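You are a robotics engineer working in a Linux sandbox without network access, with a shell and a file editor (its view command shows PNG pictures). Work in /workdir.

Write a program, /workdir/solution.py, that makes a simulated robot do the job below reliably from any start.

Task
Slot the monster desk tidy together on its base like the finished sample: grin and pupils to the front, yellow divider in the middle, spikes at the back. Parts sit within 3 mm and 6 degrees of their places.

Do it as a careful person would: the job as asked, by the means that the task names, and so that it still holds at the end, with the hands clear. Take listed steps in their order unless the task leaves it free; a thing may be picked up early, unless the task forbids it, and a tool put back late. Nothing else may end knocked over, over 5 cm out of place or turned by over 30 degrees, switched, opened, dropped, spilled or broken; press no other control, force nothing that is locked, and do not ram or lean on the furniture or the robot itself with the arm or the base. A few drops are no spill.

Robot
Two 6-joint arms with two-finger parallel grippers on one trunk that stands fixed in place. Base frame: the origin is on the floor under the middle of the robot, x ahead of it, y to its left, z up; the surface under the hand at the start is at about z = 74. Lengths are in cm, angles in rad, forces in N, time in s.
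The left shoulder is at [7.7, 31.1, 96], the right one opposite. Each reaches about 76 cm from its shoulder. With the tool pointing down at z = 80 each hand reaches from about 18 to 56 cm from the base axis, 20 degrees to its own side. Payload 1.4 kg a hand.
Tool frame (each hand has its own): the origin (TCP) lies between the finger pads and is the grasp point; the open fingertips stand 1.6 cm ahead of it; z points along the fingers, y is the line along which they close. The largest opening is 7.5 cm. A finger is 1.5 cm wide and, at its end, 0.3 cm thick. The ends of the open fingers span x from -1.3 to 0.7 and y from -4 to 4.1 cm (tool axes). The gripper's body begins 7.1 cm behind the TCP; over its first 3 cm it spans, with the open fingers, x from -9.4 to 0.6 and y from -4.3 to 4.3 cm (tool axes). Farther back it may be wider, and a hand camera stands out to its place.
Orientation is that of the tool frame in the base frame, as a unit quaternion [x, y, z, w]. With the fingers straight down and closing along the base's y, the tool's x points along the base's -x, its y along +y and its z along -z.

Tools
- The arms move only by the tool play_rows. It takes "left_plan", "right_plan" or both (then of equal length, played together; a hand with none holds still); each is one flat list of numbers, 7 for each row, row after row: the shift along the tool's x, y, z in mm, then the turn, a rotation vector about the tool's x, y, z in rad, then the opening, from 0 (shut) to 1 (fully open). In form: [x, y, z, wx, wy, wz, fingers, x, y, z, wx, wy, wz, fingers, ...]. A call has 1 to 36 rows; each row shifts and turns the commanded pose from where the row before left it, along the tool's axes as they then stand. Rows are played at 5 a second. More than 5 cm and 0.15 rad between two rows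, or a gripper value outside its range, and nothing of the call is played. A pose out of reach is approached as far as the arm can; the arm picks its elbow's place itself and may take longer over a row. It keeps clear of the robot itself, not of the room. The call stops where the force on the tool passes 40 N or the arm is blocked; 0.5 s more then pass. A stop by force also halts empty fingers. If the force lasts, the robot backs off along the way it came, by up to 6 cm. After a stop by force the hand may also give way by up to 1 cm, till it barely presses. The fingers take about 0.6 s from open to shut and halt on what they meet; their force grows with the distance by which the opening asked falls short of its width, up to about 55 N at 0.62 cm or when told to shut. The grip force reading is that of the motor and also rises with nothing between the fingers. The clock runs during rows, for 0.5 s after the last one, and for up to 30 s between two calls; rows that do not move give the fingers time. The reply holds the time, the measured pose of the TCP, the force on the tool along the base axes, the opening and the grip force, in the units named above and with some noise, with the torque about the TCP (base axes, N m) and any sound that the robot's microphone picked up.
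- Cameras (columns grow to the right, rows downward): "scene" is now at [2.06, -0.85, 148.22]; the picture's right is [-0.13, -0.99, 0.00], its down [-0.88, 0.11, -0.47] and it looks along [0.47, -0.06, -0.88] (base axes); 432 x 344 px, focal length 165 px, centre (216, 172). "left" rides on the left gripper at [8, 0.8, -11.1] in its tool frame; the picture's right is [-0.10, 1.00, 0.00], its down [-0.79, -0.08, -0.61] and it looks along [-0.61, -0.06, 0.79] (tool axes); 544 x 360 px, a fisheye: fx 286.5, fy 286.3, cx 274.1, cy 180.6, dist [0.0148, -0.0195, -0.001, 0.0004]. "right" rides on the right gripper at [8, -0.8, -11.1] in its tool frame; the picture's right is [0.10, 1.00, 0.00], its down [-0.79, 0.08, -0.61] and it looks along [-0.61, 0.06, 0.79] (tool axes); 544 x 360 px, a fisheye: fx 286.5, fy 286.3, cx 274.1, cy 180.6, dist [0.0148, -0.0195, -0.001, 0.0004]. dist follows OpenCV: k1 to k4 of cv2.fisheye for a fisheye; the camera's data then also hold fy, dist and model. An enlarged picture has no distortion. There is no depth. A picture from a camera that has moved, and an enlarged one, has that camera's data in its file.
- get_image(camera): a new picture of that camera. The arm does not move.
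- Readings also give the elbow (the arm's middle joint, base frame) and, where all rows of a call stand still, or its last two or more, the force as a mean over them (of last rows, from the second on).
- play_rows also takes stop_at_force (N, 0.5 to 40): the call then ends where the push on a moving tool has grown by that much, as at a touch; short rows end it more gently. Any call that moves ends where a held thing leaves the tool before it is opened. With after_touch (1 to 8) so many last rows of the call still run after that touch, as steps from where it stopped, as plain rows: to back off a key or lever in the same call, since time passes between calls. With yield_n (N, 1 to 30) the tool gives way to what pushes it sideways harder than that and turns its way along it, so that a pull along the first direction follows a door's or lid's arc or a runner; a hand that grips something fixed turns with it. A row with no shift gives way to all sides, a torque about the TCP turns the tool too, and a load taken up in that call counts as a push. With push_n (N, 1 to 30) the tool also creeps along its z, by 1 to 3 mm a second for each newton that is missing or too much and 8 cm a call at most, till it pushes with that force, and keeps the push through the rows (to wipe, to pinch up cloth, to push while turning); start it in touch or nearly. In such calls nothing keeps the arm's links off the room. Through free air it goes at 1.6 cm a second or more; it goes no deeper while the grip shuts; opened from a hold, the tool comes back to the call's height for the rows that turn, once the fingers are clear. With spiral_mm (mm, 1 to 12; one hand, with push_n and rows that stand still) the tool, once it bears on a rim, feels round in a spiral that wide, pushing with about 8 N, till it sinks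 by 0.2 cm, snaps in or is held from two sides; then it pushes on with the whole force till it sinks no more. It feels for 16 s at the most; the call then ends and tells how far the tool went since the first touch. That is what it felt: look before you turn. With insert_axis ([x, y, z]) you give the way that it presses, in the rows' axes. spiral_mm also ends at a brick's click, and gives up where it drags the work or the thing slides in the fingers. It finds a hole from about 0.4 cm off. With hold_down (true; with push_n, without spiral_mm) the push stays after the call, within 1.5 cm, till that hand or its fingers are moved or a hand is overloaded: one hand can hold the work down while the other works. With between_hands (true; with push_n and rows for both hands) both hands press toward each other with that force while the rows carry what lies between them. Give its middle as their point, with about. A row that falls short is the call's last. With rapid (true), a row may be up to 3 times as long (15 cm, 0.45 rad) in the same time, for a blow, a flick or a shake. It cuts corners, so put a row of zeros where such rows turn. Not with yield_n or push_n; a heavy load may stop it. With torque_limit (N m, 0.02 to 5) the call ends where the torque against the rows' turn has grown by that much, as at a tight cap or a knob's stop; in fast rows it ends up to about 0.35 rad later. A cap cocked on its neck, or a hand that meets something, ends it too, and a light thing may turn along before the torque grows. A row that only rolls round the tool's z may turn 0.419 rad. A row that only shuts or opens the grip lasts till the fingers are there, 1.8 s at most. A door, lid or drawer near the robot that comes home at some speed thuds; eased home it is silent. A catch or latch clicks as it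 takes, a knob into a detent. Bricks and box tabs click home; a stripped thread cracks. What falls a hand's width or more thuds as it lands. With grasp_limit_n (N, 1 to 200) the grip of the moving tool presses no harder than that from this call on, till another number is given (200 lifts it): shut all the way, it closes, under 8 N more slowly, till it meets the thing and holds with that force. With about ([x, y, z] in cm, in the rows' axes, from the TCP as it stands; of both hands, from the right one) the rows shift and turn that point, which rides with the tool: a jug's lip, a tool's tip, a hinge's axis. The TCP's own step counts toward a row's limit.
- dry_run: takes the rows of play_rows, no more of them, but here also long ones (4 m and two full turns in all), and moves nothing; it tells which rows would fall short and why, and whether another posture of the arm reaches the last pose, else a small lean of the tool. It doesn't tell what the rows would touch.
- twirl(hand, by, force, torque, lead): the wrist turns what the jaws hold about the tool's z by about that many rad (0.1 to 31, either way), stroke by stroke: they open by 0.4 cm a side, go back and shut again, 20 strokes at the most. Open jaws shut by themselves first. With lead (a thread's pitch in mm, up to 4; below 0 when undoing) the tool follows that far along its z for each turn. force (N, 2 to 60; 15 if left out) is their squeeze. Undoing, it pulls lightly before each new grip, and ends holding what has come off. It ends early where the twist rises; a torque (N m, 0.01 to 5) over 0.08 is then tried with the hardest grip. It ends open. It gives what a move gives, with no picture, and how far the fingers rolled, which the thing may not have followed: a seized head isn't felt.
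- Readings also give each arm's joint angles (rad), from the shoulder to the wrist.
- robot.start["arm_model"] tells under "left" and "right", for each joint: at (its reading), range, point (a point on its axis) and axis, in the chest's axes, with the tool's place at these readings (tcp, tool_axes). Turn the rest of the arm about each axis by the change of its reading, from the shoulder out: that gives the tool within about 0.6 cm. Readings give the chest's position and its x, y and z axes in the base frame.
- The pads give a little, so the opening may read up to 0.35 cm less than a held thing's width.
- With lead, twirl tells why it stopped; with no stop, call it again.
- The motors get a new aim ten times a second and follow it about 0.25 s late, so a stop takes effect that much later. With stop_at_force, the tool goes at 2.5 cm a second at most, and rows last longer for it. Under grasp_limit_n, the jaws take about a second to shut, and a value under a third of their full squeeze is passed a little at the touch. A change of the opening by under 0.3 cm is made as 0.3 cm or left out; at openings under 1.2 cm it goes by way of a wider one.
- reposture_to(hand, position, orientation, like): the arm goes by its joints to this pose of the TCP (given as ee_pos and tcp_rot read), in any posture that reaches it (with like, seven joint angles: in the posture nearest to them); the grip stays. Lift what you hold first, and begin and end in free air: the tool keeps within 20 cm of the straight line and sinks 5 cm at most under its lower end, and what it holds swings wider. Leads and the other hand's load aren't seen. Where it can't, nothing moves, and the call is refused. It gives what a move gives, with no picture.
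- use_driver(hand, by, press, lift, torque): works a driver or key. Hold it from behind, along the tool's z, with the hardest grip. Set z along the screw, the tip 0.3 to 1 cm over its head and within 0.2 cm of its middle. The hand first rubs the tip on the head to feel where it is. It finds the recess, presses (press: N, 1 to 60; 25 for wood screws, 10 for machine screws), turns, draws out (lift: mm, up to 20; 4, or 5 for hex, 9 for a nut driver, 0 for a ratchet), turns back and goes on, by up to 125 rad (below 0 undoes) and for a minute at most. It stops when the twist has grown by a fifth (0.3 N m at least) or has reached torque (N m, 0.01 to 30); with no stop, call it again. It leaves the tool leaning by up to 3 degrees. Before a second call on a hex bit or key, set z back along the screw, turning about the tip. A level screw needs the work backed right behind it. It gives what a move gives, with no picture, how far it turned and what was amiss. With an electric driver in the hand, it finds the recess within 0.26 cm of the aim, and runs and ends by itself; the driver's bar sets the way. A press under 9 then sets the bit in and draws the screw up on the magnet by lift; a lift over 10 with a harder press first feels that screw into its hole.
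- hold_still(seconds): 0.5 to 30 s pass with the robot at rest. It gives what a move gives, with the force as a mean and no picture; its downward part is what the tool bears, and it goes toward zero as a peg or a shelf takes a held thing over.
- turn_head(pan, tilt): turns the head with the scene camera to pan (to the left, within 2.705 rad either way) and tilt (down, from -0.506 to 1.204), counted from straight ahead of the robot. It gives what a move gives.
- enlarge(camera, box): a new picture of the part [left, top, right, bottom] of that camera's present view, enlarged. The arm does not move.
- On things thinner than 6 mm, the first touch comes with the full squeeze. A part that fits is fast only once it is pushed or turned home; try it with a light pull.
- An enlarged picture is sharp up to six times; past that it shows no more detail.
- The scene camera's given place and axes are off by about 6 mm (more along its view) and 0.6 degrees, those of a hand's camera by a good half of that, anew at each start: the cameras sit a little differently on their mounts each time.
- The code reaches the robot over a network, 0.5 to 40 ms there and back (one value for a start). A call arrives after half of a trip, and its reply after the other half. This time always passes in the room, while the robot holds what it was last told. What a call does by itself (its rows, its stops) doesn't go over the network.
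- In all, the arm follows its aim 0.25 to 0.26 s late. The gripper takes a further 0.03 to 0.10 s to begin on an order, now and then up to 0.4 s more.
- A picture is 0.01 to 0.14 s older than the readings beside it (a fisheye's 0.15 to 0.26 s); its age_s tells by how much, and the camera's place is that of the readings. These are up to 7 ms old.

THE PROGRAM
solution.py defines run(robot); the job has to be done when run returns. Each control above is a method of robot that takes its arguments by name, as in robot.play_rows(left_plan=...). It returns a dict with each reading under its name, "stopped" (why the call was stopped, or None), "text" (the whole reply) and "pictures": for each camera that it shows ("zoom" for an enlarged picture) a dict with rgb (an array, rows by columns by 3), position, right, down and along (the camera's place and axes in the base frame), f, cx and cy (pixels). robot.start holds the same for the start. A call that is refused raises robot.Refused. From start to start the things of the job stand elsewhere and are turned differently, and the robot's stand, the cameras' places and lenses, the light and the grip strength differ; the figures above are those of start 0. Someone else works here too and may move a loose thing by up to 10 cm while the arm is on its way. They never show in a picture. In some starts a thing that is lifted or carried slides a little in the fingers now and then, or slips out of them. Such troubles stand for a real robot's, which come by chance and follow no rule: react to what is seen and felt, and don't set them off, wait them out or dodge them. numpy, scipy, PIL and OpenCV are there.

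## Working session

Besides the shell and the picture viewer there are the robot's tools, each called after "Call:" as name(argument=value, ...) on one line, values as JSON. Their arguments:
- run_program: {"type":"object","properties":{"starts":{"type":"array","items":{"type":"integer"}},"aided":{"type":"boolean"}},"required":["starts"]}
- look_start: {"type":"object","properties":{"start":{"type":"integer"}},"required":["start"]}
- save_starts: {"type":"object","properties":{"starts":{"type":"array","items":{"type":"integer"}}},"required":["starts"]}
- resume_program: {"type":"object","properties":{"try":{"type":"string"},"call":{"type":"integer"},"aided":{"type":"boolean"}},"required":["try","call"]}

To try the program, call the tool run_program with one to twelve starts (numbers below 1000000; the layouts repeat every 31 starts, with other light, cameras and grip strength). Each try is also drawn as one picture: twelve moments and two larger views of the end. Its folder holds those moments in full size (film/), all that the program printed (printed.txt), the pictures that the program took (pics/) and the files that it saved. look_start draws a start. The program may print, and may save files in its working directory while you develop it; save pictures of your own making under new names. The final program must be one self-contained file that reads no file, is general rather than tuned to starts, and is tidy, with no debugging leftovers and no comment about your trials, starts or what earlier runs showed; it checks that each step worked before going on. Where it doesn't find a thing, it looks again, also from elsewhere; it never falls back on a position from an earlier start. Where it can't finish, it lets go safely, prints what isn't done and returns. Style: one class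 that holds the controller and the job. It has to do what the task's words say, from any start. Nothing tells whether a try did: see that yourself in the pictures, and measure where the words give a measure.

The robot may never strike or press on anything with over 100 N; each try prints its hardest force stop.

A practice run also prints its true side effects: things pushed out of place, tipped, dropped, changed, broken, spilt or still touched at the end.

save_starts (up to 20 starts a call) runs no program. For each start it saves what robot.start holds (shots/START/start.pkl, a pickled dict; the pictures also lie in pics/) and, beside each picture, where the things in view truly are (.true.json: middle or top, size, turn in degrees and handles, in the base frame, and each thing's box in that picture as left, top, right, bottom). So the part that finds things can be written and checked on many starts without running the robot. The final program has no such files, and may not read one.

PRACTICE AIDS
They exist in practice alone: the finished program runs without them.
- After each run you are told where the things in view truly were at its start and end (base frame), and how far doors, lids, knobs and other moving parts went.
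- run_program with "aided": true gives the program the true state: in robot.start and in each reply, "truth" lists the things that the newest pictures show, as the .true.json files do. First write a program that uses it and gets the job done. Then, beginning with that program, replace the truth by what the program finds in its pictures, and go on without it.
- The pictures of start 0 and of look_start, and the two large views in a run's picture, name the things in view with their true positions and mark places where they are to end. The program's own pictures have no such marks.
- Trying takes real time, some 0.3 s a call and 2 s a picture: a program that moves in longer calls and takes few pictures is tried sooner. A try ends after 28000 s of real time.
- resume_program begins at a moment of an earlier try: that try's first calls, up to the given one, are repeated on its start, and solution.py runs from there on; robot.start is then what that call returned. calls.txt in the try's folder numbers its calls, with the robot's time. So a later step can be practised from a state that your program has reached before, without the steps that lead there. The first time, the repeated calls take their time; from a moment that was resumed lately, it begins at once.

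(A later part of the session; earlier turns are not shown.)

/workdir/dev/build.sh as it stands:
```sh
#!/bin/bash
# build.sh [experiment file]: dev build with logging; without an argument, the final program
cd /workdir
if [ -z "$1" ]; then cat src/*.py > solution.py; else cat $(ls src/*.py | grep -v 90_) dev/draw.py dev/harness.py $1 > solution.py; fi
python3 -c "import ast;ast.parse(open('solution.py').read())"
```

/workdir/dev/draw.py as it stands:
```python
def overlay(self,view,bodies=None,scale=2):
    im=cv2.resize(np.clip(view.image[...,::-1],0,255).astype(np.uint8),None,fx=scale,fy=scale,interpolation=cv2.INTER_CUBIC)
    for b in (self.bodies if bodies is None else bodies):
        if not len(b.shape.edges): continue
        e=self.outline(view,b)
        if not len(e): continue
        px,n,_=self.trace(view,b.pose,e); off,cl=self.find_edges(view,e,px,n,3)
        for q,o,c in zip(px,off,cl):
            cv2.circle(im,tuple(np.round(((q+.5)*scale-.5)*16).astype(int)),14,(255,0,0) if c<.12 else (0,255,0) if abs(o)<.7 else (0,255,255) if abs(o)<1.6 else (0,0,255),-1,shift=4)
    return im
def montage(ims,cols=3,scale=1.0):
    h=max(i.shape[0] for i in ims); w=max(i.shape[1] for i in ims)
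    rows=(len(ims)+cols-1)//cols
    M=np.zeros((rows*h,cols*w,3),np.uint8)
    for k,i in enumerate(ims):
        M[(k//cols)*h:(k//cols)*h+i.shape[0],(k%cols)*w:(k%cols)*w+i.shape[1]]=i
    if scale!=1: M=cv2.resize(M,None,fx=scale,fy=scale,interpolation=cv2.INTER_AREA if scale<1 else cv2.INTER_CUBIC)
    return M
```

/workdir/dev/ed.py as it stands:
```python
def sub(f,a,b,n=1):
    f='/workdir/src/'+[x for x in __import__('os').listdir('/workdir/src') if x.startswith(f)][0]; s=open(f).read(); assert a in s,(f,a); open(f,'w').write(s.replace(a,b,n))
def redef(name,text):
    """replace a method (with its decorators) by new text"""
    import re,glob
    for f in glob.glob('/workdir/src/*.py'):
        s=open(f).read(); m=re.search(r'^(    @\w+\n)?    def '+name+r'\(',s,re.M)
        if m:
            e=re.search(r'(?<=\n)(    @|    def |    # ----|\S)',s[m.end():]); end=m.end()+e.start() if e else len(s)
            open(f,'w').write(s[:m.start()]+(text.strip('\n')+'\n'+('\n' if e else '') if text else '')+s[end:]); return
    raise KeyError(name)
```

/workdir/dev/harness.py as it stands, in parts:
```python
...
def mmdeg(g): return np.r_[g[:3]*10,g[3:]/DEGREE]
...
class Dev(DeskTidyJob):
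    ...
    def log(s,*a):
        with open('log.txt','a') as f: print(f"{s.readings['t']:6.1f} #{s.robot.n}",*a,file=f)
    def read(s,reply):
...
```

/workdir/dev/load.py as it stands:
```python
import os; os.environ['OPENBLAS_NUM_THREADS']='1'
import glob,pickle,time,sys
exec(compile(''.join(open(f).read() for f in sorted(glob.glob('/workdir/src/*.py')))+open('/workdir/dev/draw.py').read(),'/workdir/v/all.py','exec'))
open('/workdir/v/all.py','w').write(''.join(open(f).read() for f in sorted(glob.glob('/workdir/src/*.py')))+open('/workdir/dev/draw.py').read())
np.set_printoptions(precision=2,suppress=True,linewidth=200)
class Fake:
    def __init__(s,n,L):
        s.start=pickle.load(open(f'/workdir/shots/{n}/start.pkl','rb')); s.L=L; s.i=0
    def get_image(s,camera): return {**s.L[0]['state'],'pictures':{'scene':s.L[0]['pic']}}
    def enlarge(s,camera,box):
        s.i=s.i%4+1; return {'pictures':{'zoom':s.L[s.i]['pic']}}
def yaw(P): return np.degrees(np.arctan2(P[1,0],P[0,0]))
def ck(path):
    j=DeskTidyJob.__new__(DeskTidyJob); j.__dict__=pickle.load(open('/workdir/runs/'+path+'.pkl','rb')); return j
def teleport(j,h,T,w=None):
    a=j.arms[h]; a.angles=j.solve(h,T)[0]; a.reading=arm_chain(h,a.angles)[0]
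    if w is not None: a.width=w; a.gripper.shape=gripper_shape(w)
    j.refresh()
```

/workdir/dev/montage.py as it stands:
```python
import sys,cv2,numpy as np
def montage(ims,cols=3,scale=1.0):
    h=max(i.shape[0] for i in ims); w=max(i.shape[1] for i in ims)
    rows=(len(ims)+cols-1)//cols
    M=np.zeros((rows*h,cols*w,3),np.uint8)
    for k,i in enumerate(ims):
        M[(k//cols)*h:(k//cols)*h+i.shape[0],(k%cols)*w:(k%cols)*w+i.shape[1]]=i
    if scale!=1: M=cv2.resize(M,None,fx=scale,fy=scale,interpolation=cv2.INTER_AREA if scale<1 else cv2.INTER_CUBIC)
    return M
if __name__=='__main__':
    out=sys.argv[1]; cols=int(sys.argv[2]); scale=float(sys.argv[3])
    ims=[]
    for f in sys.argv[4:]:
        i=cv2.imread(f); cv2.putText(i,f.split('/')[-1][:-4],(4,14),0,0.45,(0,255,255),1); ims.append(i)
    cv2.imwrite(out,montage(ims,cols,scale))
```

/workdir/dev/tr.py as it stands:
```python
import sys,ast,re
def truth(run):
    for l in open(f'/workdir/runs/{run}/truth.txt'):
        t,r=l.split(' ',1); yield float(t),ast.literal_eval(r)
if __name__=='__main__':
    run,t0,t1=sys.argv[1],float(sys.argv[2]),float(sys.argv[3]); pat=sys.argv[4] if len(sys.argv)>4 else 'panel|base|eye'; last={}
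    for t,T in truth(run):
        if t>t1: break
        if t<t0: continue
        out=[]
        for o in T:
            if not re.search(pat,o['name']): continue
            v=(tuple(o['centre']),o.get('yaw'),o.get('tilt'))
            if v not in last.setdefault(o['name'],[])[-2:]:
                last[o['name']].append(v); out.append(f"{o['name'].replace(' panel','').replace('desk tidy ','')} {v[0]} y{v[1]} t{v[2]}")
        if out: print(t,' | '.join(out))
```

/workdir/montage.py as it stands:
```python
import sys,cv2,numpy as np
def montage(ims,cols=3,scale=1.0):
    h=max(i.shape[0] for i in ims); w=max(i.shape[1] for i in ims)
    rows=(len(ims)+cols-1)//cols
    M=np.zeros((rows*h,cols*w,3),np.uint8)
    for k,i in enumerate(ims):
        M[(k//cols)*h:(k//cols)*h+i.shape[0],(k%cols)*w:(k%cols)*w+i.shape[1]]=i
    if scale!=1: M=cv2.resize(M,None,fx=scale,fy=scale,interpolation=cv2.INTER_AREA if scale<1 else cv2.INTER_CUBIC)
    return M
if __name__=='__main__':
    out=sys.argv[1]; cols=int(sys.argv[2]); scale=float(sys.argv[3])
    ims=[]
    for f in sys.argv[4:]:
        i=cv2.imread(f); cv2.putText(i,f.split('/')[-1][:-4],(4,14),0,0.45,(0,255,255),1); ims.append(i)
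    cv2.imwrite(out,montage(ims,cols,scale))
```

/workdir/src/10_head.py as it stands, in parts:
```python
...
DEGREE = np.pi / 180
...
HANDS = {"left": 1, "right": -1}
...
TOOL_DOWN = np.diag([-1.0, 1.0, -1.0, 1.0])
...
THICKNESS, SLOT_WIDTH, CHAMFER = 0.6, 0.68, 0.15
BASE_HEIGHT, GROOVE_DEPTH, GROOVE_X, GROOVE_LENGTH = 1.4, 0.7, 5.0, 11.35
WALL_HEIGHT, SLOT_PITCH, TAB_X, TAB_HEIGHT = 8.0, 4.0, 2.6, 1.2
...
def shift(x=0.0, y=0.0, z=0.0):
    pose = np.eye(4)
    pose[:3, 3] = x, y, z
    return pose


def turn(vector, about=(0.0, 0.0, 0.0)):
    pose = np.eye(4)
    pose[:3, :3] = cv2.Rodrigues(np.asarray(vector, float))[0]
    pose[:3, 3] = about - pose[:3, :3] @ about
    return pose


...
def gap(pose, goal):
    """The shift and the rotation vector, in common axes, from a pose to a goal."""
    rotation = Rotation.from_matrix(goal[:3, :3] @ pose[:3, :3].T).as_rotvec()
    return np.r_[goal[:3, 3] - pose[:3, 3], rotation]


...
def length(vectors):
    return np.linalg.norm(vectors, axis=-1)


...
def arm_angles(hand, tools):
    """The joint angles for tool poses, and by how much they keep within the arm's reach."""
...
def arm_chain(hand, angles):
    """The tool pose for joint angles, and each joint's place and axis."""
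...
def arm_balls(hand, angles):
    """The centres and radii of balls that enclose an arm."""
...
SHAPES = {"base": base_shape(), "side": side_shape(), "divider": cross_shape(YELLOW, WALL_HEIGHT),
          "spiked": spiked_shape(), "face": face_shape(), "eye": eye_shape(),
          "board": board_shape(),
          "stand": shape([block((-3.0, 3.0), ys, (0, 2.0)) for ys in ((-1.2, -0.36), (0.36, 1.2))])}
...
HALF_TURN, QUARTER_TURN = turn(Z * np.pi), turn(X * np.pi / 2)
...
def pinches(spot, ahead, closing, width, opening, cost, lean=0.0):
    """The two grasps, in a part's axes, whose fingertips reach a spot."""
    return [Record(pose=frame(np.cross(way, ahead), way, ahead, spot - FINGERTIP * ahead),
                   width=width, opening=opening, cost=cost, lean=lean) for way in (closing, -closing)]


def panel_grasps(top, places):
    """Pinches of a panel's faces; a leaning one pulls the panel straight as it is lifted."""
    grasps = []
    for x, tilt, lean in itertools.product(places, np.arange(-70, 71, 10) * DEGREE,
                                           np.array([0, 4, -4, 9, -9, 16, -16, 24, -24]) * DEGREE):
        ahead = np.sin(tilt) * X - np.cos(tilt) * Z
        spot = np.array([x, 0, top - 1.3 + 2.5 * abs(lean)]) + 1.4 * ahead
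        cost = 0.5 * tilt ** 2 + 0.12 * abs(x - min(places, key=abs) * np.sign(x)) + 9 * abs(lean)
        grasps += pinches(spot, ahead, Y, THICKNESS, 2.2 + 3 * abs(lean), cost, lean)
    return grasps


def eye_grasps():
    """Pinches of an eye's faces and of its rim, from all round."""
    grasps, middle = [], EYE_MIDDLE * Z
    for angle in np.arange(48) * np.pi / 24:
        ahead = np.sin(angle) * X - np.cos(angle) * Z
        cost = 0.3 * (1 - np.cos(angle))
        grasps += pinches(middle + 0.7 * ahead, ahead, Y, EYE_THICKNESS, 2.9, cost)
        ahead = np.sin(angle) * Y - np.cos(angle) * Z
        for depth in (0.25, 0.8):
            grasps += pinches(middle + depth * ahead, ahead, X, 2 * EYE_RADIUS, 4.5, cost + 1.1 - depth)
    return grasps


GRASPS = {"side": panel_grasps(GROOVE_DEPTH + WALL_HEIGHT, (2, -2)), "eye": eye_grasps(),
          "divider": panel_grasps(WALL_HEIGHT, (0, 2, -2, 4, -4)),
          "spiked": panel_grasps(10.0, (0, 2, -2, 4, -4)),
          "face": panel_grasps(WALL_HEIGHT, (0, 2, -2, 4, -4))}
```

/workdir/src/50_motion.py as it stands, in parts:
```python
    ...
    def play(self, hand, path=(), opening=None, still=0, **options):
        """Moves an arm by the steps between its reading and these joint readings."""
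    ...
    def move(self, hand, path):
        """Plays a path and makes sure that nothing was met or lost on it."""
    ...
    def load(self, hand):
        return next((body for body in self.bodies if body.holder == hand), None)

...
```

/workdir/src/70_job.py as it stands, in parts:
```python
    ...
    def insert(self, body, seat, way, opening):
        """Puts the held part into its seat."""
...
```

```bash
cd /workdir; for s in 33 44; do echo == $s; grep -vE "^ |^Trace" runs/023_start$s/log.txt | tail -8 | cut -c1-200; grep -E "^    (self|path|super)" runs/023_start$s/log.txt | cut -c1-100; done; python3 dev/tr.py 023_start44 285 310 spiked; python3 dev/tr.py 023_start33 495 520 eye; tail -1 runs/023_start44/truth.txt | grep -o "{'name': 'spiked[^}]*}"
```

```text
== 33
<run_path>.Trouble: the eye slipped out of the right hand

    self.insert(move.body, seat, move.end.way, move.grasp.opening)
    self.travel(hand, self.carrier(body, shift(z=hover) @ goal()))
    self.move(hand, path)
== 44
<run_path>.Trouble: the spiked slipped out of the left hand

    self.insert(move.body, seat, move.end.way, move.grasp.opening)
    self.travel(hand, self.carrier(body, shift(z=hover) @ goal()))
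    self.move(hand, path)
287.1 spiked (57.0, 45.0, 80.9) y-90.0 t0
292.7 spiked (57.2, 45.0, 80.9) y-90.0 t2
294.8 spiked (57.0, 45.1, 80.9) y-92.0 t0
297.9 spiked (57.0, 45.2, 81.1) y-92.0 t1
300.6 spiked (66.3, 44.7, 75.1) y-97.0 t97
499.6 wooden eye (49.9, -15.7, 76.4) y85.0 t0 | wooden eye (33.6, -13.4, 76.4) y159.0 t0
508.4 wooden eye (33.6, -13.5, 76.5) y161.0 t0
511.0 wooden eye (49.9, -15.7, 76.4) y85.0 t0 | wooden eye (33.6, -13.5, 79.3) y161.0 t1
513.8 wooden eye (33.5, -13.1, 76.4) y161.0 t0
{'name': 'spiked panel', 'centre': [66.3, 44.7, 75.1], 'size': [13.2, 0.6, 12.0], 'yaw': -97.0, 'tilt': 97, 'foot_top_z': [74.0, 76.2]}
```

```bash
cd /workdir; for s in 41 47 51; do echo == $s; grep -E "plan|TAKEN" runs/023_start$s/log.txt | tail -2 | cut -c1-200; grep -E "^    (self|path|super)" runs/023_start$s/log.txt | cut -c1-100; done; for s in 36 37 40 42 48 49 50; do echo == $s $(grep -E "LOWERED" runs/023_start$s/log.txt | awk '{print $4}' | tr -d 'm') '|' $(grep -E "plan" runs/023_start$s/log.txt | grep -c via) $(grep -c LOST runs/023_start$s/log.txt) $(grep real runs/023_start$s/log.txt); done
```

```text
== 41
 182.3 #114 plan divider [59.9 14.4 74.9] 3.69 left [ 0.77  0.   -0.64 -0.15  0.    7.22] w 0.6 lean 9 direct cpu 0.3
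 213.8 #128 TAKEN left 0.53 35.2
    self.insert(move.body, seat, move.end.way, move.grasp.opening)
    self.move(hand, self.line(hand, self.carrier(body, shift(z=height - step) @ goal())))
== 47
 226.8 #132 TAKEN left 0.5 52.5
 283.0 #177 plan spiked [57.5 23.6 74.9] inf cpu 0.1
== 51
 326.6 #233 TAKEN left 0.57 33.7
 387.4 #287 plan face [ 45.8 -20.3  74.9] 0.14 right [-0.5   0.   -0.87  0.1   0.    6.87] w 0.6 lean 0 direct cpu 0.1
    self.park(OTHER[move.hand])
    self.travel(hand, shift(*PARKING[hand]) @ TOOL_DOWN)
== 36 -0.2 -0.0 39.3 38.4 21.0 -0.6 -2.4 -1.8 -0.1 -0.1 | 0 0 580.9 #436 real 734 cpu 104
== 37 5.2 0.8 4.4 0.8 0.2 0.3 -1.3 -0.1 1.3 1.0 | 0 0 704.6 #522 real 862 cpu 135
== 40 0.7 0.0 -0.1 0.1 40.6 41.7 0.9 1.4 -0.2 | 0 1 620.6 #439 real 781 cpu 115
== 42 -0.2 -0.2 -0.3 42.1 39.4 0.1 -0.9 0.5 -0.4 | 0 0 555.2 #415 real 713 cpu 101
== 48 0.5 -1.8 1.0 40.9 1.0 1.9 40.4 1.2 3.1 2.0 -2.9 -1.9 1.4 | 3 0 748.1 #540 real 853 cpu 134
== 49 0.8 -0.4 -0.7 -0.3 -0.6 -1.7 0.0 1.4 | 0 0 652.7 #466 real 762 cpu 108
== 50 0.3 0.1 0.2 0.1 -0.0 1.3 -2.3 | 0 3 586.8 #397 real 707 cpu 102
```

```bash
cd /workdir; grep -vE "^  [A-Za-z ]|^Trace" runs/023_start44/log.txt | tail -9 | cut -c1-200; grep -vE "^  [A-Za-z ]|^Trace" runs/023_start33/log.txt | tail -9 | cut -c1-200; python3 montage.py v/m.png 3 0.8 $(ls runs/023_start44/o*.jpg | tail -3) $(ls runs/023_start33/o*.jpg | tail -3)
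```

```text
 288.1 #211     look 94 left cam 1.5mm 0.23d spi*:169/0.95 d[ 1.7  3.9 -0.1  1.1  0.6 -3. ] 
 290.7 #214     look 95 left cam 0.4mm 0.05d spi*:193/0.77 d[ 3.5  2.5 -0.1 -0.4  0.8 -3.7] 
 297.9 #217 TAKEN left 0.6 33.9
 297.9 #218     look 96 left cam 0.1mm 0.02d spi*:105/0.84 d[-2.4 -0.6 -1.1 -0.2 -1.   2.8] 
 300.6 #219 STOPPED stopped in row 6 (left hand): the held thing left the tool; the commanded pose is now the measured one t: 300.6
 300.6 #219 Traceback (most recent call last):
<run_path>.Trouble: the spiked slipped out of the left hand

 300.6 #219 real 396 cpu 50
 500.6 #343     look 152 right cam 0.6mm 0.18d sid:18/1.00 fac:18/0.89 bas:38/0.71 eye*:64/0.70 d[-0.1 -0.1  0.  -0.6 -0.1 -0.4] 
 502.4 #345     look 153 right cam 0.2mm 0.06d sid:14/1.00 fac:6/0.83 bas:30/0.73 eye*:64/0.89 d[-0.  -0.1  0.  -0.3 -0.  -0.3] 
 511.0 #350 TAKEN right 1.57 41.5
 511.0 #351     look 154 right cam 0.5mm 0.26d fac:27/0.78 bas:40/0.53 eye:9/1.00 eye*:66/0.97 d[-3.3  0.8  1.7  0.1 -0.4 -0.2] 
 513.8 #352 STOPPED stopped in row 9 (right hand): the held thing left the tool; the commanded pose is now the measured one t: 513.8
 513.8 #352 Traceback (most recent call last):
<run_path>.Trouble: the eye slipped out of the right hand

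 513.8 #352 real 676 cpu 111
```

View /workdir/v/m.png

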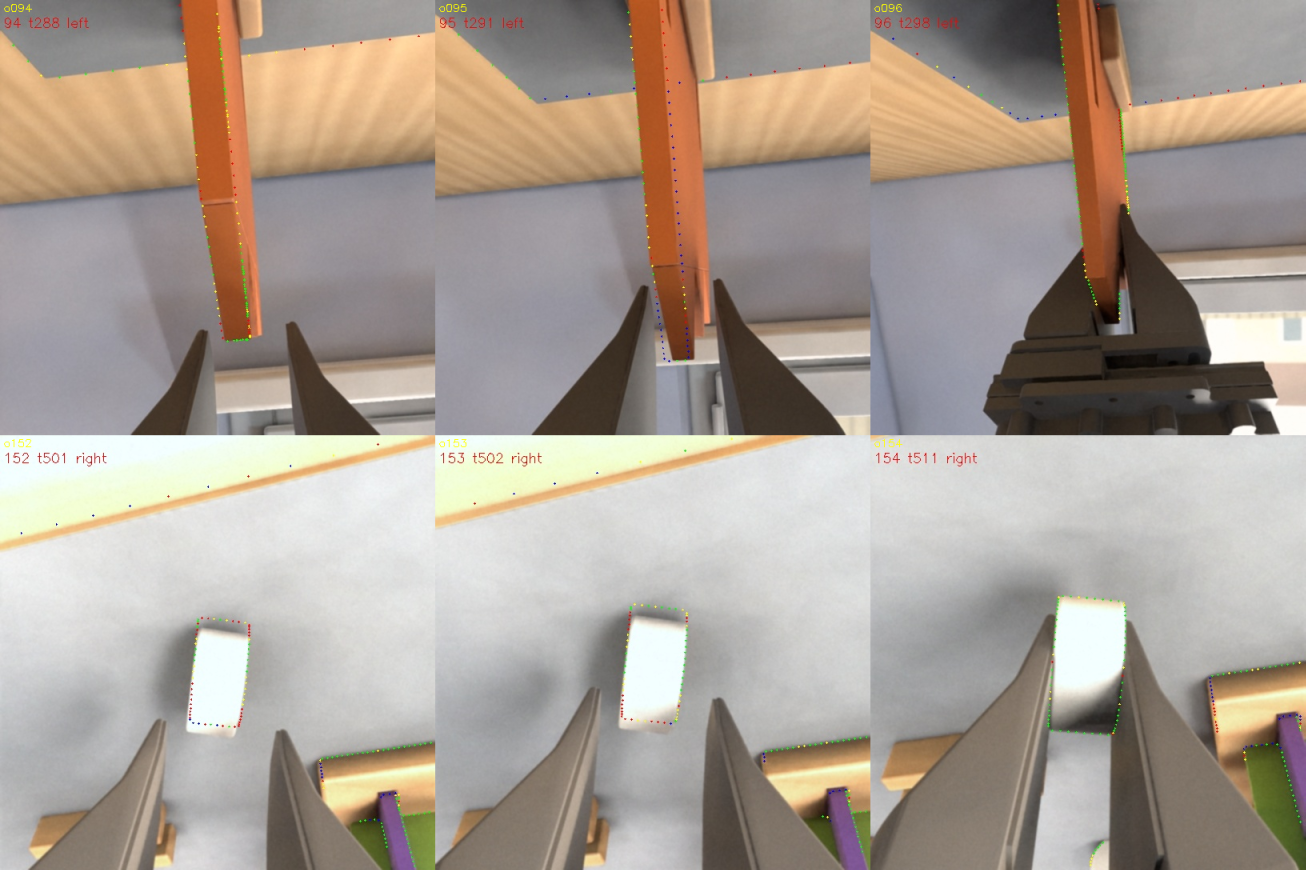

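```bash
cd /workdir; df -h . | tail -1; du -sh runs; cat > dev/t21.py <<'E'
exec(open('/workdir/dev/load.py').read())
def raw(run):
    f=open(f'/workdir/runs/{run}/raw.pkl','rb'); o=[]
    while True:
        try: o.append(pickle.load(f))
        except EOFError: return o
if __name__=='__main__':
  for run,lo,hi in (('023_start36',130,200),):
    R=raw(run); lag=np.zeros(6)
    for n,h,q0,p,q1,ja,F,low in R:
        if h!='left' or not len(p) or not lo<n<hi: continue
        dc=p[-1]-q0; da=q1-q0; lag=(lag if low else 0)+dc-da
        print(n,int(low),' '.join(f"{a*1e3:6.1f}>{b*1e3:6.1f}" for a,b in zip(dc,da)) if low else '', round(F[2]))
E
python3 dev/t21.py | head -50
```

```text
/dev/vda        252G  6.6G   75G   9% /
3.5G	runs
131 0  -1
136 1   -8.4>  -0.9    0.3>   6.2   68.0>  72.3  -65.8> -72.1  -19.0> -25.1   -0.6>  -0.5 1
139 1   -8.1>  -9.9   -8.6>   1.1   44.2>  22.9  -44.0> -25.5    5.4>   5.7    0.8>  -0.4 -1
142 1   -3.1>  -2.4   -9.9>  -8.2   36.0>  46.6  -31.0> -40.9   -0.7>  -0.4    0.7>   2.9 0
145 1   -0.6>  -2.7    1.3>  -1.9   12.4>  12.8  -15.7> -16.8   -0.6>  -1.2   -1.6>   0.8 0
147 1    1.9>   1.9    3.6>   1.1    6.6>   7.3   -7.4>  -7.8   -0.2>   0.1   -1.9>  -2.9 -2
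149 1    2.4>   1.1   10.7>   1.4   47.1>  41.2  -54.9> -56.2    2.0>   0.5    3.1>   0.3 0
151 1    4.2>   3.2   15.3>  18.5   17.0>  21.8  -16.6> -18.0    1.3>   2.2    6.4>   2.4 -1
153 1    2.4>   1.4   -1.6>  -2.4   25.3>  19.5  -28.3> -22.2   -0.4>  -1.8    4.5>   1.8 0
155 1    2.3>   0.8    3.5>   0.8    7.9>   8.2  -10.4>  -9.5    1.1>   0.4    3.0>   0.8 0
157 1    1.6>   2.0    3.6>   4.5    7.3>   8.8   -9.7> -13.0   -0.0>   1.9    2.7>  13.5 -1
159 1   -0.3>   0.9    5.8>  -0.4    3.2>   9.9   -6.7>  -9.8   -0.5>   0.9  -11.9>  -6.7 1
161 1   -1.0>  -0.4    7.5>   3.5    0.2>  -6.8   -5.4>   4.2   -0.4>  -2.8   -3.8>  -2.9 1
163 0  -1
166 1   -3.8>  -2.2   -7.8>  -8.2   55.7>  39.4  -67.2> -53.8   -1.0>   0.7   -4.9>  -9.7 0
168 1   -2.2>  -0.5    2.6>   0.7   21.8>  20.3  -21.1> -23.1   -1.1>   1.9    6.5>   8.6 -1
170 1   -1.1>  -0.2    4.5>   3.0    7.3>   6.4   -6.1>  -6.3   -0.9>   1.0   -1.1>  -4.3 0
172 1    0.1>  -1.7    4.1>   3.7    5.1>  -4.7   -4.4>   5.4    0.9>  -1.3    3.7>   1.9 -2
174 1    1.6>   1.0    0.7>  -1.1   11.5>   8.5  -10.5> -10.0    3.0>   2.4    1.8>   1.1 0
176 1    0.7>   0.5    2.4>  -0.4    8.8>  16.6   -8.7> -13.6    0.1>   0.4    2.7>   7.2 0
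178 1   -0.9>  -0.8    4.5>   0.8    6.3>   5.9  -11.0>  -9.2   -0.9>  -2.4   -5.4>  -7.0 -1
180 0  -1
183 1   -3.8>  -3.0   -5.6>  -8.3   58.1>  47.3  -72.4> -62.9    1.9>  -2.6    2.1>   4.3 -1
185 1    1.7>  -0.3    6.9>   3.3   17.7>  11.7  -23.0> -13.3    5.1>   9.5    2.8>   2.7 0
187 1    3.7>   0.6    9.4>  -1.0    5.6>  15.0  -12.8> -18.7   -2.6>  -2.2    0.5>   1.0 0
189 1    3.5>   2.8   11.7>  14.2   -5.8>  -4.5   -0.6>  -1.8   -1.7>  -5.1    0.6>  -1.1 0
191 1    3.5>   3.8    3.5>   0.5    7.1>   2.6  -11.9>  -9.2    5.1>   7.5    3.1>   3.5 0
193 1    0.2>   2.4    2.9>   7.7    8.4>   6.5   -7.1> -11.1   -3.9>   1.8    0.9>   2.6 -1
195 1   -0.4>  -0.3   17.8>  14.1   49.2>  43.1  -65.2> -60.6   -3.2>  -3.3   -0.5>  -2.9 1
197 0  0
```

```bash
cd /workdir; cat > dev/x9.py <<'E'
def experiment(j):
    h='left'; a=j.arms[h]; out=[]
    T=shift(46,2,90)@turn(Z*1.5)@turn(Y*.4)@TOOL_DOWN
    if arm_angles(h,T)[1]<.1: T=T@HALF_TURN
    j.move(h,np.linspace(a.angles,arm_angles(h,T)[0],20)[1:])
    def step(d,tag,still=1):
        p0=a.reading.copy(); q0=a.angles.copy(); j.play(h,[arm_angles(h,shift(*d)@a.reading)[0]] if np.any(d) else (),still=still)
        j.log(tag,np.array(d)*10,mmdeg(gap(p0,a.reading)).round(1),((a.angles-q0)*1e3).round(0))
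    for k in range(3): step((0,0,0),'zero')
    for k in range(6):
        step((0,0,-.3),'z')
        if k%2: step((0,0,0),'zero',5)
    for k in range(6): step((.1,0,0),'x')
    for k in range(6): step((-.1,0,0),'x')
    for k in range(4): step((0,.1,0),'y')
    for k in range(4): step((0,-.1,0),'y')
E
dev/build.sh dev/x9.py
```

```text
(no output)
```

Call:
run_program(starts=[36,15], aided=true)

```text
start 36: the program ran to its end; ended at 36 s after 33 calls; force stops 0; side effects: none; picture: runs/024_start36/film.png
truly, at the start (base frame, cm): side panel middle [39.5, 9.5, 79.2], turned -90.0 degrees; side panel middle [39.5, 24.0, 79.2], turned -90.0 degrees; spiked panel middle [52.0, 25.0, 80.9], turned -90.0 degrees; divider panel middle [55.5, 9.5, 78.9], turned -90.0 degrees; face panel middle [41.0, -25.5, 79.5], turned -90.0 degrees; wooden eye middle [29.1, -43.8, 76.4], turned 18.0 degrees; wooden eye middle [31.0, -26.3, 76.4], turned 121.0 degrees; desk tidy base middle [45.5, -8.0, 75.6], turned -90.0 degrees; desk tidy project board middle [44.5, -8.0, 75.4], turned -90.0 degrees; finished desk tidy middle [53.3, -40.5, 81.6], turned -90.0 degrees
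truly, at the end (base frame, cm): side panel middle [39.5, 9.5, 79.2], turned -90.0 degrees; side panel middle [39.5, 24.0, 79.2], turned -90.0 degrees; spiked panel middle [52.0, 25.0, 80.9], turned -90.0 degrees; divider panel middle [55.5, 9.5, 78.9], turned -90.0 degrees; face panel middle [41.0, -25.5, 79.5], turned -90.0 degrees; wooden eye middle [29.1, -43.8, 76.4], turned 18.0 degrees; wooden eye middle [31.0, -26.3, 76.4], turned 121.0 degrees; desk tidy base middle [45.5, -8.0, 75.6], turned -90.0 degrees; desk tidy project board middle [44.5, -8.0, 75.4], turned -90.0 degrees; finished desk tidy middle [53.3, -40.5, 81.6], turned -90.0 degrees

start 15: the program ran to its end; ended at 35 s after 33 calls; force stops 0; side effects: none; picture: runs/024_start15/film.png
truly, at the start (base frame, cm): side panel middle [49.5, 9.5, 79.2], turned -90.0 degrees; side panel middle [49.5, 24.0, 79.2], turned -90.0 degrees; spiked panel middle [62.0, 25.0, 80.9], turned -90.0 degrees; divider panel middle [65.5, 9.5, 78.9], turned -90.0 degrees; face panel middle [51.0, -25.5, 79.5], turned -90.0 degrees; wooden eye middle [52.5, -50.7, 75.5], turned -4.0 degrees; wooden eye middle [52.0, -42.5, 76.4], turned 149.0 degrees; finished desk tidy middle [63.3, -40.5, 81.6], turned -90.0 degrees
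truly, at the end (base frame, cm): side panel middle [49.5, 9.5, 79.2], turned -90.0 degrees; side panel middle [49.5, 24.0, 79.2], turned -90.0 degrees; spiked panel middle [62.0, 25.0, 80.9], turned -90.0 degrees; divider panel middle [65.5, 9.5, 78.9], turned -90.0 degrees; face panel middle [51.0, -25.5, 79.5], turned -90.0 degrees; wooden eye middle [52.5, -50.7, 75.5], turned -4.0 degrees; wooden eye middle [52.0, -42.5, 76.4], turned 149.0 degrees; desk tidy project board middle [54.5, -8.0, 75.4], turned -90.0 degrees; desk tidy base middle [55.5, -8.0, 75.6], turned -90.0 degrees; finished desk tidy middle [63.3, -40.5, 81.6], turned -90.0 degrees
```

```bash
cd /workdir; for s in 36 15; do cut -c12- runs/024_start$s/log.txt | tr -s ' '; done
```

```text
ero [0 0 0] [ 0. 0.2 -0.4 -0.1 0.1 0.1] [-1. 1. 1. -1. -2. 0.]
ero [0 0 0] [0. 0. 0. 0. 0. 0.] [0. 0. 0. 0. 0. 0.]
ero [0 0 0] [ 0. -0.1 0. 0. 0. 0. ] [ 0. 0. -0. 0. 0. 0.]
 [ 0. 0. -3.] [ 0.7 -0.3 -2.1 -0.1 -0.2 0. ] [ 0. 1. 8. -13. 0. 1.]
 [ 0. 0. -3.] [-0.2 0. -2.6 -0. -0. -0.2] [ 0. 3. 6. -8. -0. -3.]
ero [0 0 0] [-0.1 0. -0.1 0. 0. 0. ] [ 0. -0. 1. -1. 0. 0.]
 [ 0. 0. -3.] [ 0.1 0. -3.8 0. 0. 0.2] [ 0. 3. 10. -14. 0. 3.]
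 [ 0. 0. -3.] [ 0.4 0. -3.7 0.2 0.1 -0.1] [ 0. 9. -1. -3. 2. -2.]
zero [0 0 0] [ 0. 0. -0.1 0. 0. 0. ] [ 0. 0. 0. -0. 0. 0.]
z [ 0. 0. -3.] [-0.3 -0.1 -2.8 -0.1 0.1 -0. ] [-0. 3. 7. -9. -2. -0.]
z [ 0. 0. -3.] [ 0.8 -0.6 -1.1 -0. -0.3 -0. ] [ 1. 1. 4. -10. 2. 1.]
zero [0 0 0] [-0.1 -0.1 -0.1 0. 0. 0. ] [ 0. -0. 1. -1. 0. 0.]
x [1. 0. 0.] [ 0.4 0.8 -1.7 -0.1 0.3 0.1] [-3. 5. -1. -0. -3. -0.]
x [1. 0. 0.] [-0.3 0. -1.8 0.2 0.2 -0. ] [ 1. 4. -0. 0. 2. -0.]
x [1. 0. 0.] [ 0. -0.1 0.1 0. 0. 0. ] [ 0. 0. -0. 0. 0. 0.]
x [1. 0. 0.] [ 2.7 -0.6 -0.5 -0.1 -0.2 0. ] [ -1. 8. -10. -2. 0. -0.]
x [1. 0. 0.] [ 1. -0.2 -0.6 0. 0. 0. ] [-0. 5. -6. 1. -0. -0.]
x [1. 0. 0.] [ 1.2 -0.3 -0.5 0. 0. 0. ] [-0. 6. -7. 2. -0. -0.]
x [-1. 0. 0.] [-0.2 -0.4 0.1 -0.1 -0.1 0. ] [ 1. -2. 3. -4. -1. 1.]
x [-1. 0. 0.] [-0.5 0. 0. 0.1 0.1 -0. ] [ 1. -0. 0. 2. 1. 0.]
x [-1. 0. 0.] [-2.5 0.8 -2.9 0.1 0.6 -0. ] [-0. 1. 9. -0. -2. -0.]
x [-1. 0. 0.] [-1.1 -0.1 -0.7 0.2 0.1 -0. ] [ 2. -1. 3. 0. 4. 2.]
x [-1. 0. 0.] [-1.3 0.2 0. -0.1 0.1 -0.2] [ 0. -3. 6. -1. -2. -3.]
x [-1. 0. 0.] [-0.9 0.5 -0.2 0. 0. 0. ] [-0. -4. 7. -3. -0. -0.]
y [0. 1. 0.] [-0.8 0.6 -1.3 0.1 0.1 0.1] [-0. -2. 8. -5. 1. 2.]
y [0. 1. 0.] [ 0.3 0.4 -0.1 0. 0. 0.1] [-1. 0. -0. 0. 0. 1.]
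y [0. 1. 0.] [-0.2 0.5 0. -0.1 0.1 -0.1] [-2. 0. 1. 1. -2. -3.]
y [0. 1. 0.] [ 0.7 0.7 0. 0.1 -0.1 0.1] [-1. 0. -1. 0. 2. 0.]
y [ 0. -1. 0.] [-0.3 -0.5 0. -0. -0. -0.1] [ 1. 0. 0. -0. -0. -0.]
y [ 0. -1. 0.] [-1.2 -1.2 0. -0.1 0.1 -0.2] [ 3. -1. 2. -1. -2. 0.]
y [ 0. -1. 0.] [0.1 0.1 0. 0. 0. 0. ] [-0. 0. -0. 0. -0. -0.]
y [ 0. -1. 0.] [ 0. -0.1 0.3 0. 0. 0.2] [ 0. -1. 1. -0. 0. 3.]
real 11 cpu 1
ero [0 0 0] [ 0.2 0.3 -0.1 0. 0. 0. ] [-1. 0. -0. 0. -0. -1.]
ero [0 0 0] [ 0. 0. -0.1 0. 0. 0. ] [ 0. 0. 0. -0. 0. 0.]
ero [0 0 0] [0. 0. 0. 0. 0. 0.] [0. 0. 0. 0. 0. 0.]
 [ 0. 0. -3.] [ 1.2 -0.2 -1.8 -0.2 -0.2 0. ] [ -1. 4. 3. -10. -2. -0.]
 [ 0. 0. -3.] [ 0.2 -0.1 -2.7 -0. -0. -0.1] [-0. 4. 4. -8. -0. -2.]
ero [0 0 0] [-0.1 0. -0.1 0. 0. 0. ] [ 0. -0. 1. -1. 0. 0.]
 [ 0. 0. -3.] [-0.6 0.2 -2.9 0. 0. 0.1] [ 0. -0. 12. -12. 0. 2.]
 [ 0. 0. -3.] [ 0.1 -0.1 -3.3 0. 0. 0. ] [ 0. 4. 7. -11. 0. 0.]
zero [0 0 0] [ 0. 0. -0.1 0. 0. 0. ] [ 0. 0. 0. -0. 0. 0.]
z [ 0. 0. -3.] [-0.1 0.6 -2.6 0. 0. 0. ] [-1. 2. 8. -9. -0. -1.]
z [ 0. 0. -3.] [ 0. -0.5 -2.7 0. 0. 0. ] [ 1. 4. 5. -9. 0. 1.]
zero [0 0 0] [0. 0. 0. 0. 0. 0.] [0. 0. 0. 0. 0. 0.]
x [1. 0. 0.] [-0.4 0.2 -2. 0.1 0.2 0. ] [ 0. 3. 2. -2. 1. 1.]
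x [1. 0. 0.] [1.6 0. 0.2 0. 0. 0. ] [ -1. 6. -11. 5. -0. -2.]
x [1. 0. 0.] [ 1.3 -0.4 -0.5 -0.1 -0.1 0. ] [-1. 5. -5. -1. -1. -0.]
x [1. 0. 0.] [ 1.2 -0.1 -0.5 0.1 -0.1 0. ] [-0. 4. -6. 1. 2. -0.]
x [1. 0. 0.] [ 0.2 0. 0.4 -0.2 0. 0. ] [-1. -0. -0. -0. -3. -1.]
x [1. 0. 0.] [ 1.3 -0.3 -1.2 0.1 0.1 0.1] [-0. 8. -9. 3. 1. 1.]
x [-1. 0. 0.] [-0.2 -0.2 0.5 0.1 0.1 -0.1] [ 1. 1. -4. 5. 0. -1.]
x [-1. 0. 0.] [ 0. 0. -0.1 0. 0. 0. ] [ 0. 0. 0. -0. 0. 0.]
x [-1. 0. 0.] [-2. 0.5 -2. 0.1 0.3 0. ] [ 1. -3. 12. -5. 0. 1.]
x [-1. 0. 0.] [-1.8 -0.9 -0.9 0. 0.1 -0.2] [ 3. -1. 6. -2. -1. -0.]
x [-1. 0. 0.] [-0.8 1.5 -1.4 0.1 0.1 0.1] [-2. -3. 10. -5. 1. 0.]
x [-1. 0. 0.] [-1.4 0.1 0. 0. 0. 0. ] [ 1. -5. 9. -4. 0. 1.]
y [0. 1. 0.] [0.3 1.1 0.3 0.1 0.1 0.1] [-2. 0. -2. 5. 1. -1.]
y [0. 1. 0.] [-0.7 0.5 -0.4 0. 0. 0. ] [-0. -3. 6. -3. -0. -0.]
y [0. 1. 0.] [ 0. 0.2 0.3 -0.1 -0.1 0. ] [-1. -2. 3. -3. -1. -0.]
y [0. 1. 0.] [-0.4 0.8 0. -0. -0. -0.1] [-1. -2. 4. -1. -1. -3.]
y [ 0. -1. 0.] [-0.3 -0.4 0. 0.1 0.1 -0. ] [ 1. 1. -2. 3. 1. 1.]
y [ 0. -1. 0.] [-0.2 -0.2 -0.2 0. 0. 0. ] [ 1. -0. 1. -1. 0. 1.]
y [ 0. -1. 0.] [-0.6 -1. 0. -0.1 0.1 -0.2] [ 2. 1. -1. 1. -2. -1.]
y [ 0. -1. 0.] [ 0.1 0.1 0.2 0.1 -0.1 0. ] [ 0. -1. 0. -0. 2. 0.]
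real 11 cpu 1
```

```bash
cd /workdir; grep -E "ADVANCE|plan|off |LOWERED|TAKEN|Trouble" runs/023_start36/log.txt | sed -n '/ADVANCE divider/,/ADVANCE spikes/p' | sed -n '2p;12,40p' | cut -c8-110;  grep -E "ADVANCE|plan|LOWERED|TAKEN|SEATS" runs/023_start48/log.txt | sed -n '/ADVANCE left eye/,$p' | cut -c8-190
```

```text
#117 plan divider [55.1 10.7 74.8] 0.36 left [ 0.64  0.   -0.77 -0.13  0.    6.85] w 0.6 lean 0 direct 
#156   off [-0.6  1.  45.3  0.2 -0.  -0. ] F [0.2, 0.1, -0.2] w 0.53
#158   off [ 0.  -1.  41.2 -0.3 -0.1  0.5] F [-1.7, 1.1, -0.9] w 0.53
#160   off [ 0.1 -0.9 39.2 -0.  -0.1  0.1] F [0.5, 0.5, 1.0] w 0.53
#162   off [ 0.  -0.7 39.3 -0.1 -0.2 -0.1] F [2.4, -1.6, 1.3] w 0.53
#162 LOWERED 39.3mm
#167   off [ 1.4  0.9 55.1  0.4 -0.1 -0.4] F [0.4, -0.1, 0.1] w 0.53
#169   off [ 1.   0.7 49.4  0.2 -0.2  0. ] F [0.8, -0.3, -0.8] w 0.53
#171   off [ 0.7  1.  46.2  0.3 -0.2 -0.2] F [0.8, 0.7, -0.2] w 0.53
#173   off [ 0.3  1.  45.9  0.  -0.2 -0.1] F [-3.4, 2.1, -2.0] w 0.53
#175   off [ 0.2  1.1 44.1  0.2 -0.1 -0.1] F [0.6, 0.1, 0.1] w 0.53
#177   off [-0.1 -0.9 39.8 -0.2  0.   0.2] F [0.3, -1.0, -0.3] w 0.53
#179   off [-0.3 -0.  38.4  0.1 -0.1 -0.1] F [0.0, 0.3, -0.8] w 0.53
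#179 LOWERED 38.4mm
#184   off [ 0.1  0.1 57.5  0.  -0.3 -0.2] F [0.2, -0.6, -1.1] w 0.53
#186   off [-2.2  1.4 52.4  0.2  0.   0.3] F [-1.3, 0.0, -0.4] w 0.53
#188   off [-1.9  1.4 49.1  0.3 -0.1  0.2] F [3.1, -1.1, -0.2] w 0.53
#190   off [-1.   0.4 44.2 -0.1 -0.2 -0.1] F [-0.6, 0.5, -0.4] w 0.53
#192   off [-0.   1.7 43.3  0.3  0.   0.1] F [0.0, 0.3, -0.5] w 0.53
#194   off [ 0.3  0.9 37.7  0.2  0.1  0.1] F [-0.9, 0.9, -1.0] w 0.53
#196   off [-1.5  1.4 21.   0.4 -0.2  0. ] F [0.3, -0.5, 0.6] w 0.53
#196 LOWERED 21.0mm
#201   off [-0.  -0.1 44.  -0.2  0.1 -0. ] F [1.0, 0.2, -1.3] w 0.53
#203   off [-0.3  0.4 41.2  0.  -0.3  0. ] F [0.8, -0.9, -0.2] w 0.53
#205   off [ 0.5  0.4 39.   0.2 -0.2  0.1] F [0.8, 0.3, -1.7] w 0.53
#207   off [ 0.7  0.8 40.4  0.2 -0.1  0. ] F [-0.9, 0.6, -0.7] w 0.53
#209   off [ 1.1  0.8 38.7  0.2 -0.1  0.1] F [0.3, 0.3, -0.6] w 0.53
#211   off [-0.3  0.6 32.9 -0.1  0.1 -0.1] F [0.0, 0.6, -0.8] w 0.53
#213   off [-0.5  1.2 16.2  0.4 -0.2 -0.1] F [0.4, 0.5, 0.8] w 0.53
#215   off [-0.9  0.4 -0.3 -0.  -0.   0.2] F [-1.3, 1.7, -1.1] w 0.53
#375 ADVANCE left eye
#375 plan eye [ 44.1 -34.7  74.8] 9.87 right [ 0.   -1.    0.    0.    1.35  1.3 ] w 3.36 lean 0 via [ 39.02 -23.49  75.69] cpu 5.8
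#375 plan eye [57.2 -6.1 75. ] 1.82 left [-0.    0.61 -0.79  0.   -0.82  2.37] w 3.36 lean 0 direct cpu 0.2
#389 TAKEN left 3.31 36.4
#416 LOWERED 3.1mm
#438 LOWERED 2.0mm
#443 SEATS right side:1.2mm/0.6d left side:1.7mm/0.5d divider:1.2mm/0.4d spikes:0.9mm/0.8d face:1.2mm/0.8d left eye:2.3mm/2.0d
#443 ADVANCE right eye
#443 plan eye [ 44.1 -34.8  74.8] 9.79 right [ 0.   -1.    0.    0.    1.35  1.3 ] w 3.36 lean 0 via [ 39.05 -23.52  75.69] cpu 5.6
#457 TAKEN right 3.31 36.4
#467 LOWERED -2.9mm
#471 SEATS right side:1.1mm/0.6d left side:1.7mm/0.6d divider:1.2mm/0.4d spikes:0.8mm/0.8d face:1.2mm/0.8d left eye:2.3mm/2.0d
#471 ADVANCE right eye
#471 plan eye [ 39.1 -23.5  75.7] 5.55 right [ 0.   -0.79 -0.61  0.    1.07  2.12] w 3.36 lean 0 via [ 39.04 -23.53  74.9 ] cpu 3.3
#482 TAKEN right 3.27 36.5
#492 LOWERED -1.9mm
#496 SEATS right side:1.1mm/0.7d left side:1.8mm/0.6d divider:1.4mm/0.6d spikes:0.9mm/0.6d face:1.4mm/0.9d left eye:2.4mm/2.0d
#496 ADVANCE right eye
#496 plan eye [ 39.2 -23.3  74.9] 0.37 right [-0.5   0.   -0.87  0.45  0.    2.08] w 1.58 lean 0 direct cpu 0.0
#507 TAKEN right 1.56 32.2
#533 LOWERED 1.4mm
#538 SEATS right side:0.2mm/0.2d left side:1.2mm/0.3d divider:0.9mm/0.2d spikes:1.0mm/0.9d face:0.6mm/0.6d left eye:1.3mm/2.3d right eye:1.1mm/0.7d
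```

```bash
cd /workdir; grep -h LOST runs/023_start{40,50}/log.txt | cut -c1-200; cat > dev/t22.py <<'E'
import sys,glob,numpy as np,re
sys.path.insert(0,'/workdir/dev'); from tr import truth
for d in sorted(glob.glob('/workdir/runs/%s*'%sys.argv[1])):
    run=d.split('/')[-1]; first={}; rep=set()
    for t,T in truth(run):
        for o in T:
            n=o['name']; c=np.array(o['centre'])
            if t==0 or n not in first or (len(first[n])<(2 if n in('side panel','wooden eye') else 1) and t<30 and all(np.linalg.norm(c-p)>1 for p in first[n])): first.setdefault(n,[]).append(c); continue
            dd=[np.linalg.norm((c-p)[:2]) for p in first[n]]; k=int(np.argmin(dd))
            if dd[k]>1.5 and abs(c[2]-first[n][k][2])<.25 and (n,k) not in rep: rep.add((n,k)); print(run,t,n,first[n][k],c,o['yaw'])
E
python3 dev/t22.py 023; python3 dev/t22.py 018;  python3 dev/t22.py 016
```

```text
 542.8 #389     look 172 left cam 0.0mm 0.00d eye*:93/0.22 d[ 0. -0.  0.  0. -0. -0.] LOST
 561.1 #385     look 173 left cam 0.1mm 0.04d sam:111/0.66 sid:92/1.00 sid:141/0.95 spi:130/0.99 div:131/0.80 fac:75/0.76 bas:170/0.75 eye:69/1.00 d[ 0. -0.  0. -0. -0.  0.] LOST
 563.3 #387     look 174 left cam 0.0mm 0.02d sam:106/0.67 sid:94/0.97 sid:141/0.96 spi:128/0.98 div:130/0.79 fac:73/0.86 bas:170/0.76 eye:69/1.00 d[ 0. -0.  0. -0. -0.  0.] LOST
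 565.9 #389     look 175 left cam 0.0mm 0.01d sam:104/0.66 sid:98/0.92 sid:140/0.96 spi:130/0.99 div:129/0.79 fac:74/0.85 bas:171/0.77 eye:69/1.00 d[ 0. -0.  0. -0. -0.  0.] LOST
018_start1 486.0 wooden eye [ 35.6 -38.8  76.4] [ 36.1 -37.3  76.4] -70.0
018_start3 266.4 desk tidy base [50.5  2.  75.6] [52.4  1.8 75.6] -91.0
```

```bash
cd /workdir; cat > /tmp/e.py <<'E'
import sys; sys.path.insert(0,'/workdir/dev')
from ed import *
s=open('/workdir/src/10_head.py').read()
a=s.index('def panel_grasps'); b=s.index('def eye_grasps')
s=s[:a]+'''def panel_grasps(kind, top, places, slot, tooth):
    """Pinches of a panel's faces from all round, and of its outer teeth for when it lies flat.

    A leaning pinch reaches farther, and pulls the panel straight as it is lifted.
    """
    half, grasps = SHAPES[kind].high[0], []
    holds = [(x, top - 1.3, 0, lean, 0.12 * (abs(x) - min(np.abs(places))) + 9 * abs(lean))
             for x in places for lean in np.array([0, 4, -4, 9, -9, 16, -16, 24, -24]) * DEGREE]
    for side in (-1, 1):
        holds += [(side * (half - 1.0), top - 2.0, -side * 90, 0, 1), (side * 2, 1.3, 180, 0, 1)]
    for (x, z, inward, lean, cost), tilt in itertools.product(holds, np.arange(-70, 71, 10) * DEGREE):
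        ahead = np.sin(inward * DEGREE + tilt) * X - np.cos(inward * DEGREE + tilt) * Z
        spot = np.array([x, 0, z + 2.5 * abs(lean)]) + 1.4 * ahead
        grasps += pinches(spot, ahead, Y, THICKNESS, 2.2 + 3 * abs(lean), cost + 0.5 * tilt ** 2, lean)
    width = half - slot - SLOT_WIDTH / 2
    for side, face, tilt in itertools.product((-1, 1), (-1, 1), np.arange(-30, 31, 10) * DEGREE):
        spot = np.array([side * (half - width / 2), face * (0.2 - 0.6 * abs(np.sin(tilt))), tooth])
        ahead = face * np.cos(tilt) * Y + np.sin(tilt) * Z
        grasps += pinches(spot, ahead, X, width, width + 0.32, 4 + 2 * abs(tilt))
    return grasps


'''+s[b:]
a=s.index('GRASPS = ')
s=s[:a]+'''GRASPS = {"side": panel_grasps("side", GROOVE_DEPTH + WALL_HEIGHT, (2, -2), SLOT_PITCH, 6.3),
          "divider": panel_grasps("divider", WALL_HEIGHT, (0, 2, -2, 4, -4), GROOVE_X, 2.4),
          "spiked": panel_grasps("spiked", 10.0, (0, 2, -2, 4, -4), GROOVE_X, 2.4),
          "face": panel_grasps("face", WALL_HEIGHT, (0, 2, -2, 4, -4), GROOVE_X, 2.4),
          "eye": eye_grasps()}


'''
open('/workdir/src/10_head.py','w').write(s)
E
python3 /tmp/e.py; cat > dev/x7.py <<'E'
def experiment(j):
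    rng=np.random.default_rng(int(abs(j.readings['left_ee_pos'][0])*1000)); out=[]
    G=[g for g in GRASPS['divider'] if not g.lean]
    while len(out)<500:
        g={h:G[rng.integers(len(G))] for h in HANDS}
        P=np.tile(np.eye(4),(300,1,1)); P[:,:3,:3]=Rotation.random(300,random_state=rng.integers(1<<30)).as_matrix(); P[:,:3,3]=rng.normal(size=(300,3))*4+(38,0,98)
        T={h:P@g[h].pose for h in HANDS}; S={h:arm_angles(h,T[h]) for h in HANDS}; sl=np.minimum(S['left'][1],S['right'][1]); i=sl.argmax()
        if sl[i]<.25: continue
        A={h:S[h][0][i] for h in HANDS}
        (b1,r),(b2,_)=arm_balls('left',A['left'][None]),arm_balls('right',A['right'][None])
        d=(length(b1[0][:,None]-b2[0])-r-r[:,None]).min()
        if not -3<d<7: continue
        plans={}
        for k in HANDS:
            pose=j.arms[k].reading; rows=[]
            for s in [*np.linspace(0,.8,6)[1:],.9,1]:
                q=arm_chain(k,j.arms[k].angles*(1-s)+A[k]*s)[0]; st=gap(np.eye(4),inverse(pose)@q); pose=q; rows+=[*st[:3]*10,*st[3:],.3]
            plans[k+'_plan']=[float(v) for v in rows]
        try: t=j.robot.dry_run(**plans)
        except j.robot.Refused as e: t={'text':'REF'+str(e)}
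        out.append((A,d,t)); pickle.dump(out,open('keep.pkl','wb'))
E
dev/build.sh dev/x7.py
```

```text
(no output)
```

Call:
run_program(starts=[0], aided=true)

```text
start 0: the program ran to its end; ended at 21 s after 500 calls; force stops 0; side effects: none; picture: runs/025_start0/film.png
truly, at the start (base frame, cm): side panel middle [39.5, 14.5, 79.2], turned -90.0 degrees; side panel middle [39.5, 29.0, 79.2], turned -90.0 degrees; spiked panel middle [52.0, 30.0, 80.9], turned -90.0 degrees; divider panel middle [55.5, 14.5, 78.9], turned -90.0 degrees; face panel middle [41.0, -20.5, 79.5], turned -90.0 degrees; wooden eye middle [31.0, -39.4, 76.4], turned -152.0 degrees; wooden eye middle [46.9, -17.8, 76.4], turned 0.0 degrees; finished desk tidy middle [53.3, -35.5, 81.6], turned -90.0 degrees; red jumper middle [48.3, -69.9, 76.7], its own corners (two of the hem, then the upper outer ends) [[49.2, -60.6, 74.5], [53.5, -81.1, 74.2], [47.2, -72.0, 74.1], [46.0, -70.7, 74.1]], the middle of its top edge [55.5, -72.4, 74.2], 15% lying open
truly, at the end (base frame, cm): side panel middle [39.5, 14.5, 79.2], turned -90.0 degrees; side panel middle [39.5, 29.0, 79.2], turned -90.0 degrees; spiked panel middle [52.0, 30.0, 80.9], turned -90.0 degrees; divider panel middle [55.5, 14.5, 78.9], turned -90.0 degrees; face panel middle [41.0, -20.5, 79.5], turned -90.0 degrees; wooden eye middle [31.0, -39.4, 76.4], turned -152.0 degrees; wooden eye middle [46.9, -17.8, 76.4], turned 0.0 degrees; finished desk tidy middle [53.3, -35.5, 81.6], turned -90.0 degrees; red jumper middle [48.3, -69.9, 76.7], its own corners (two of the hem, then the upper outer ends) [[49.2, -60.6, 74.5], [53.5, -81.1, 74.2], [47.2, -72.0, 74.1], [46.0, -70.7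, 74.1]], the middle of its top edge [55.5, -72.4, 74.2], 15% lying open
```

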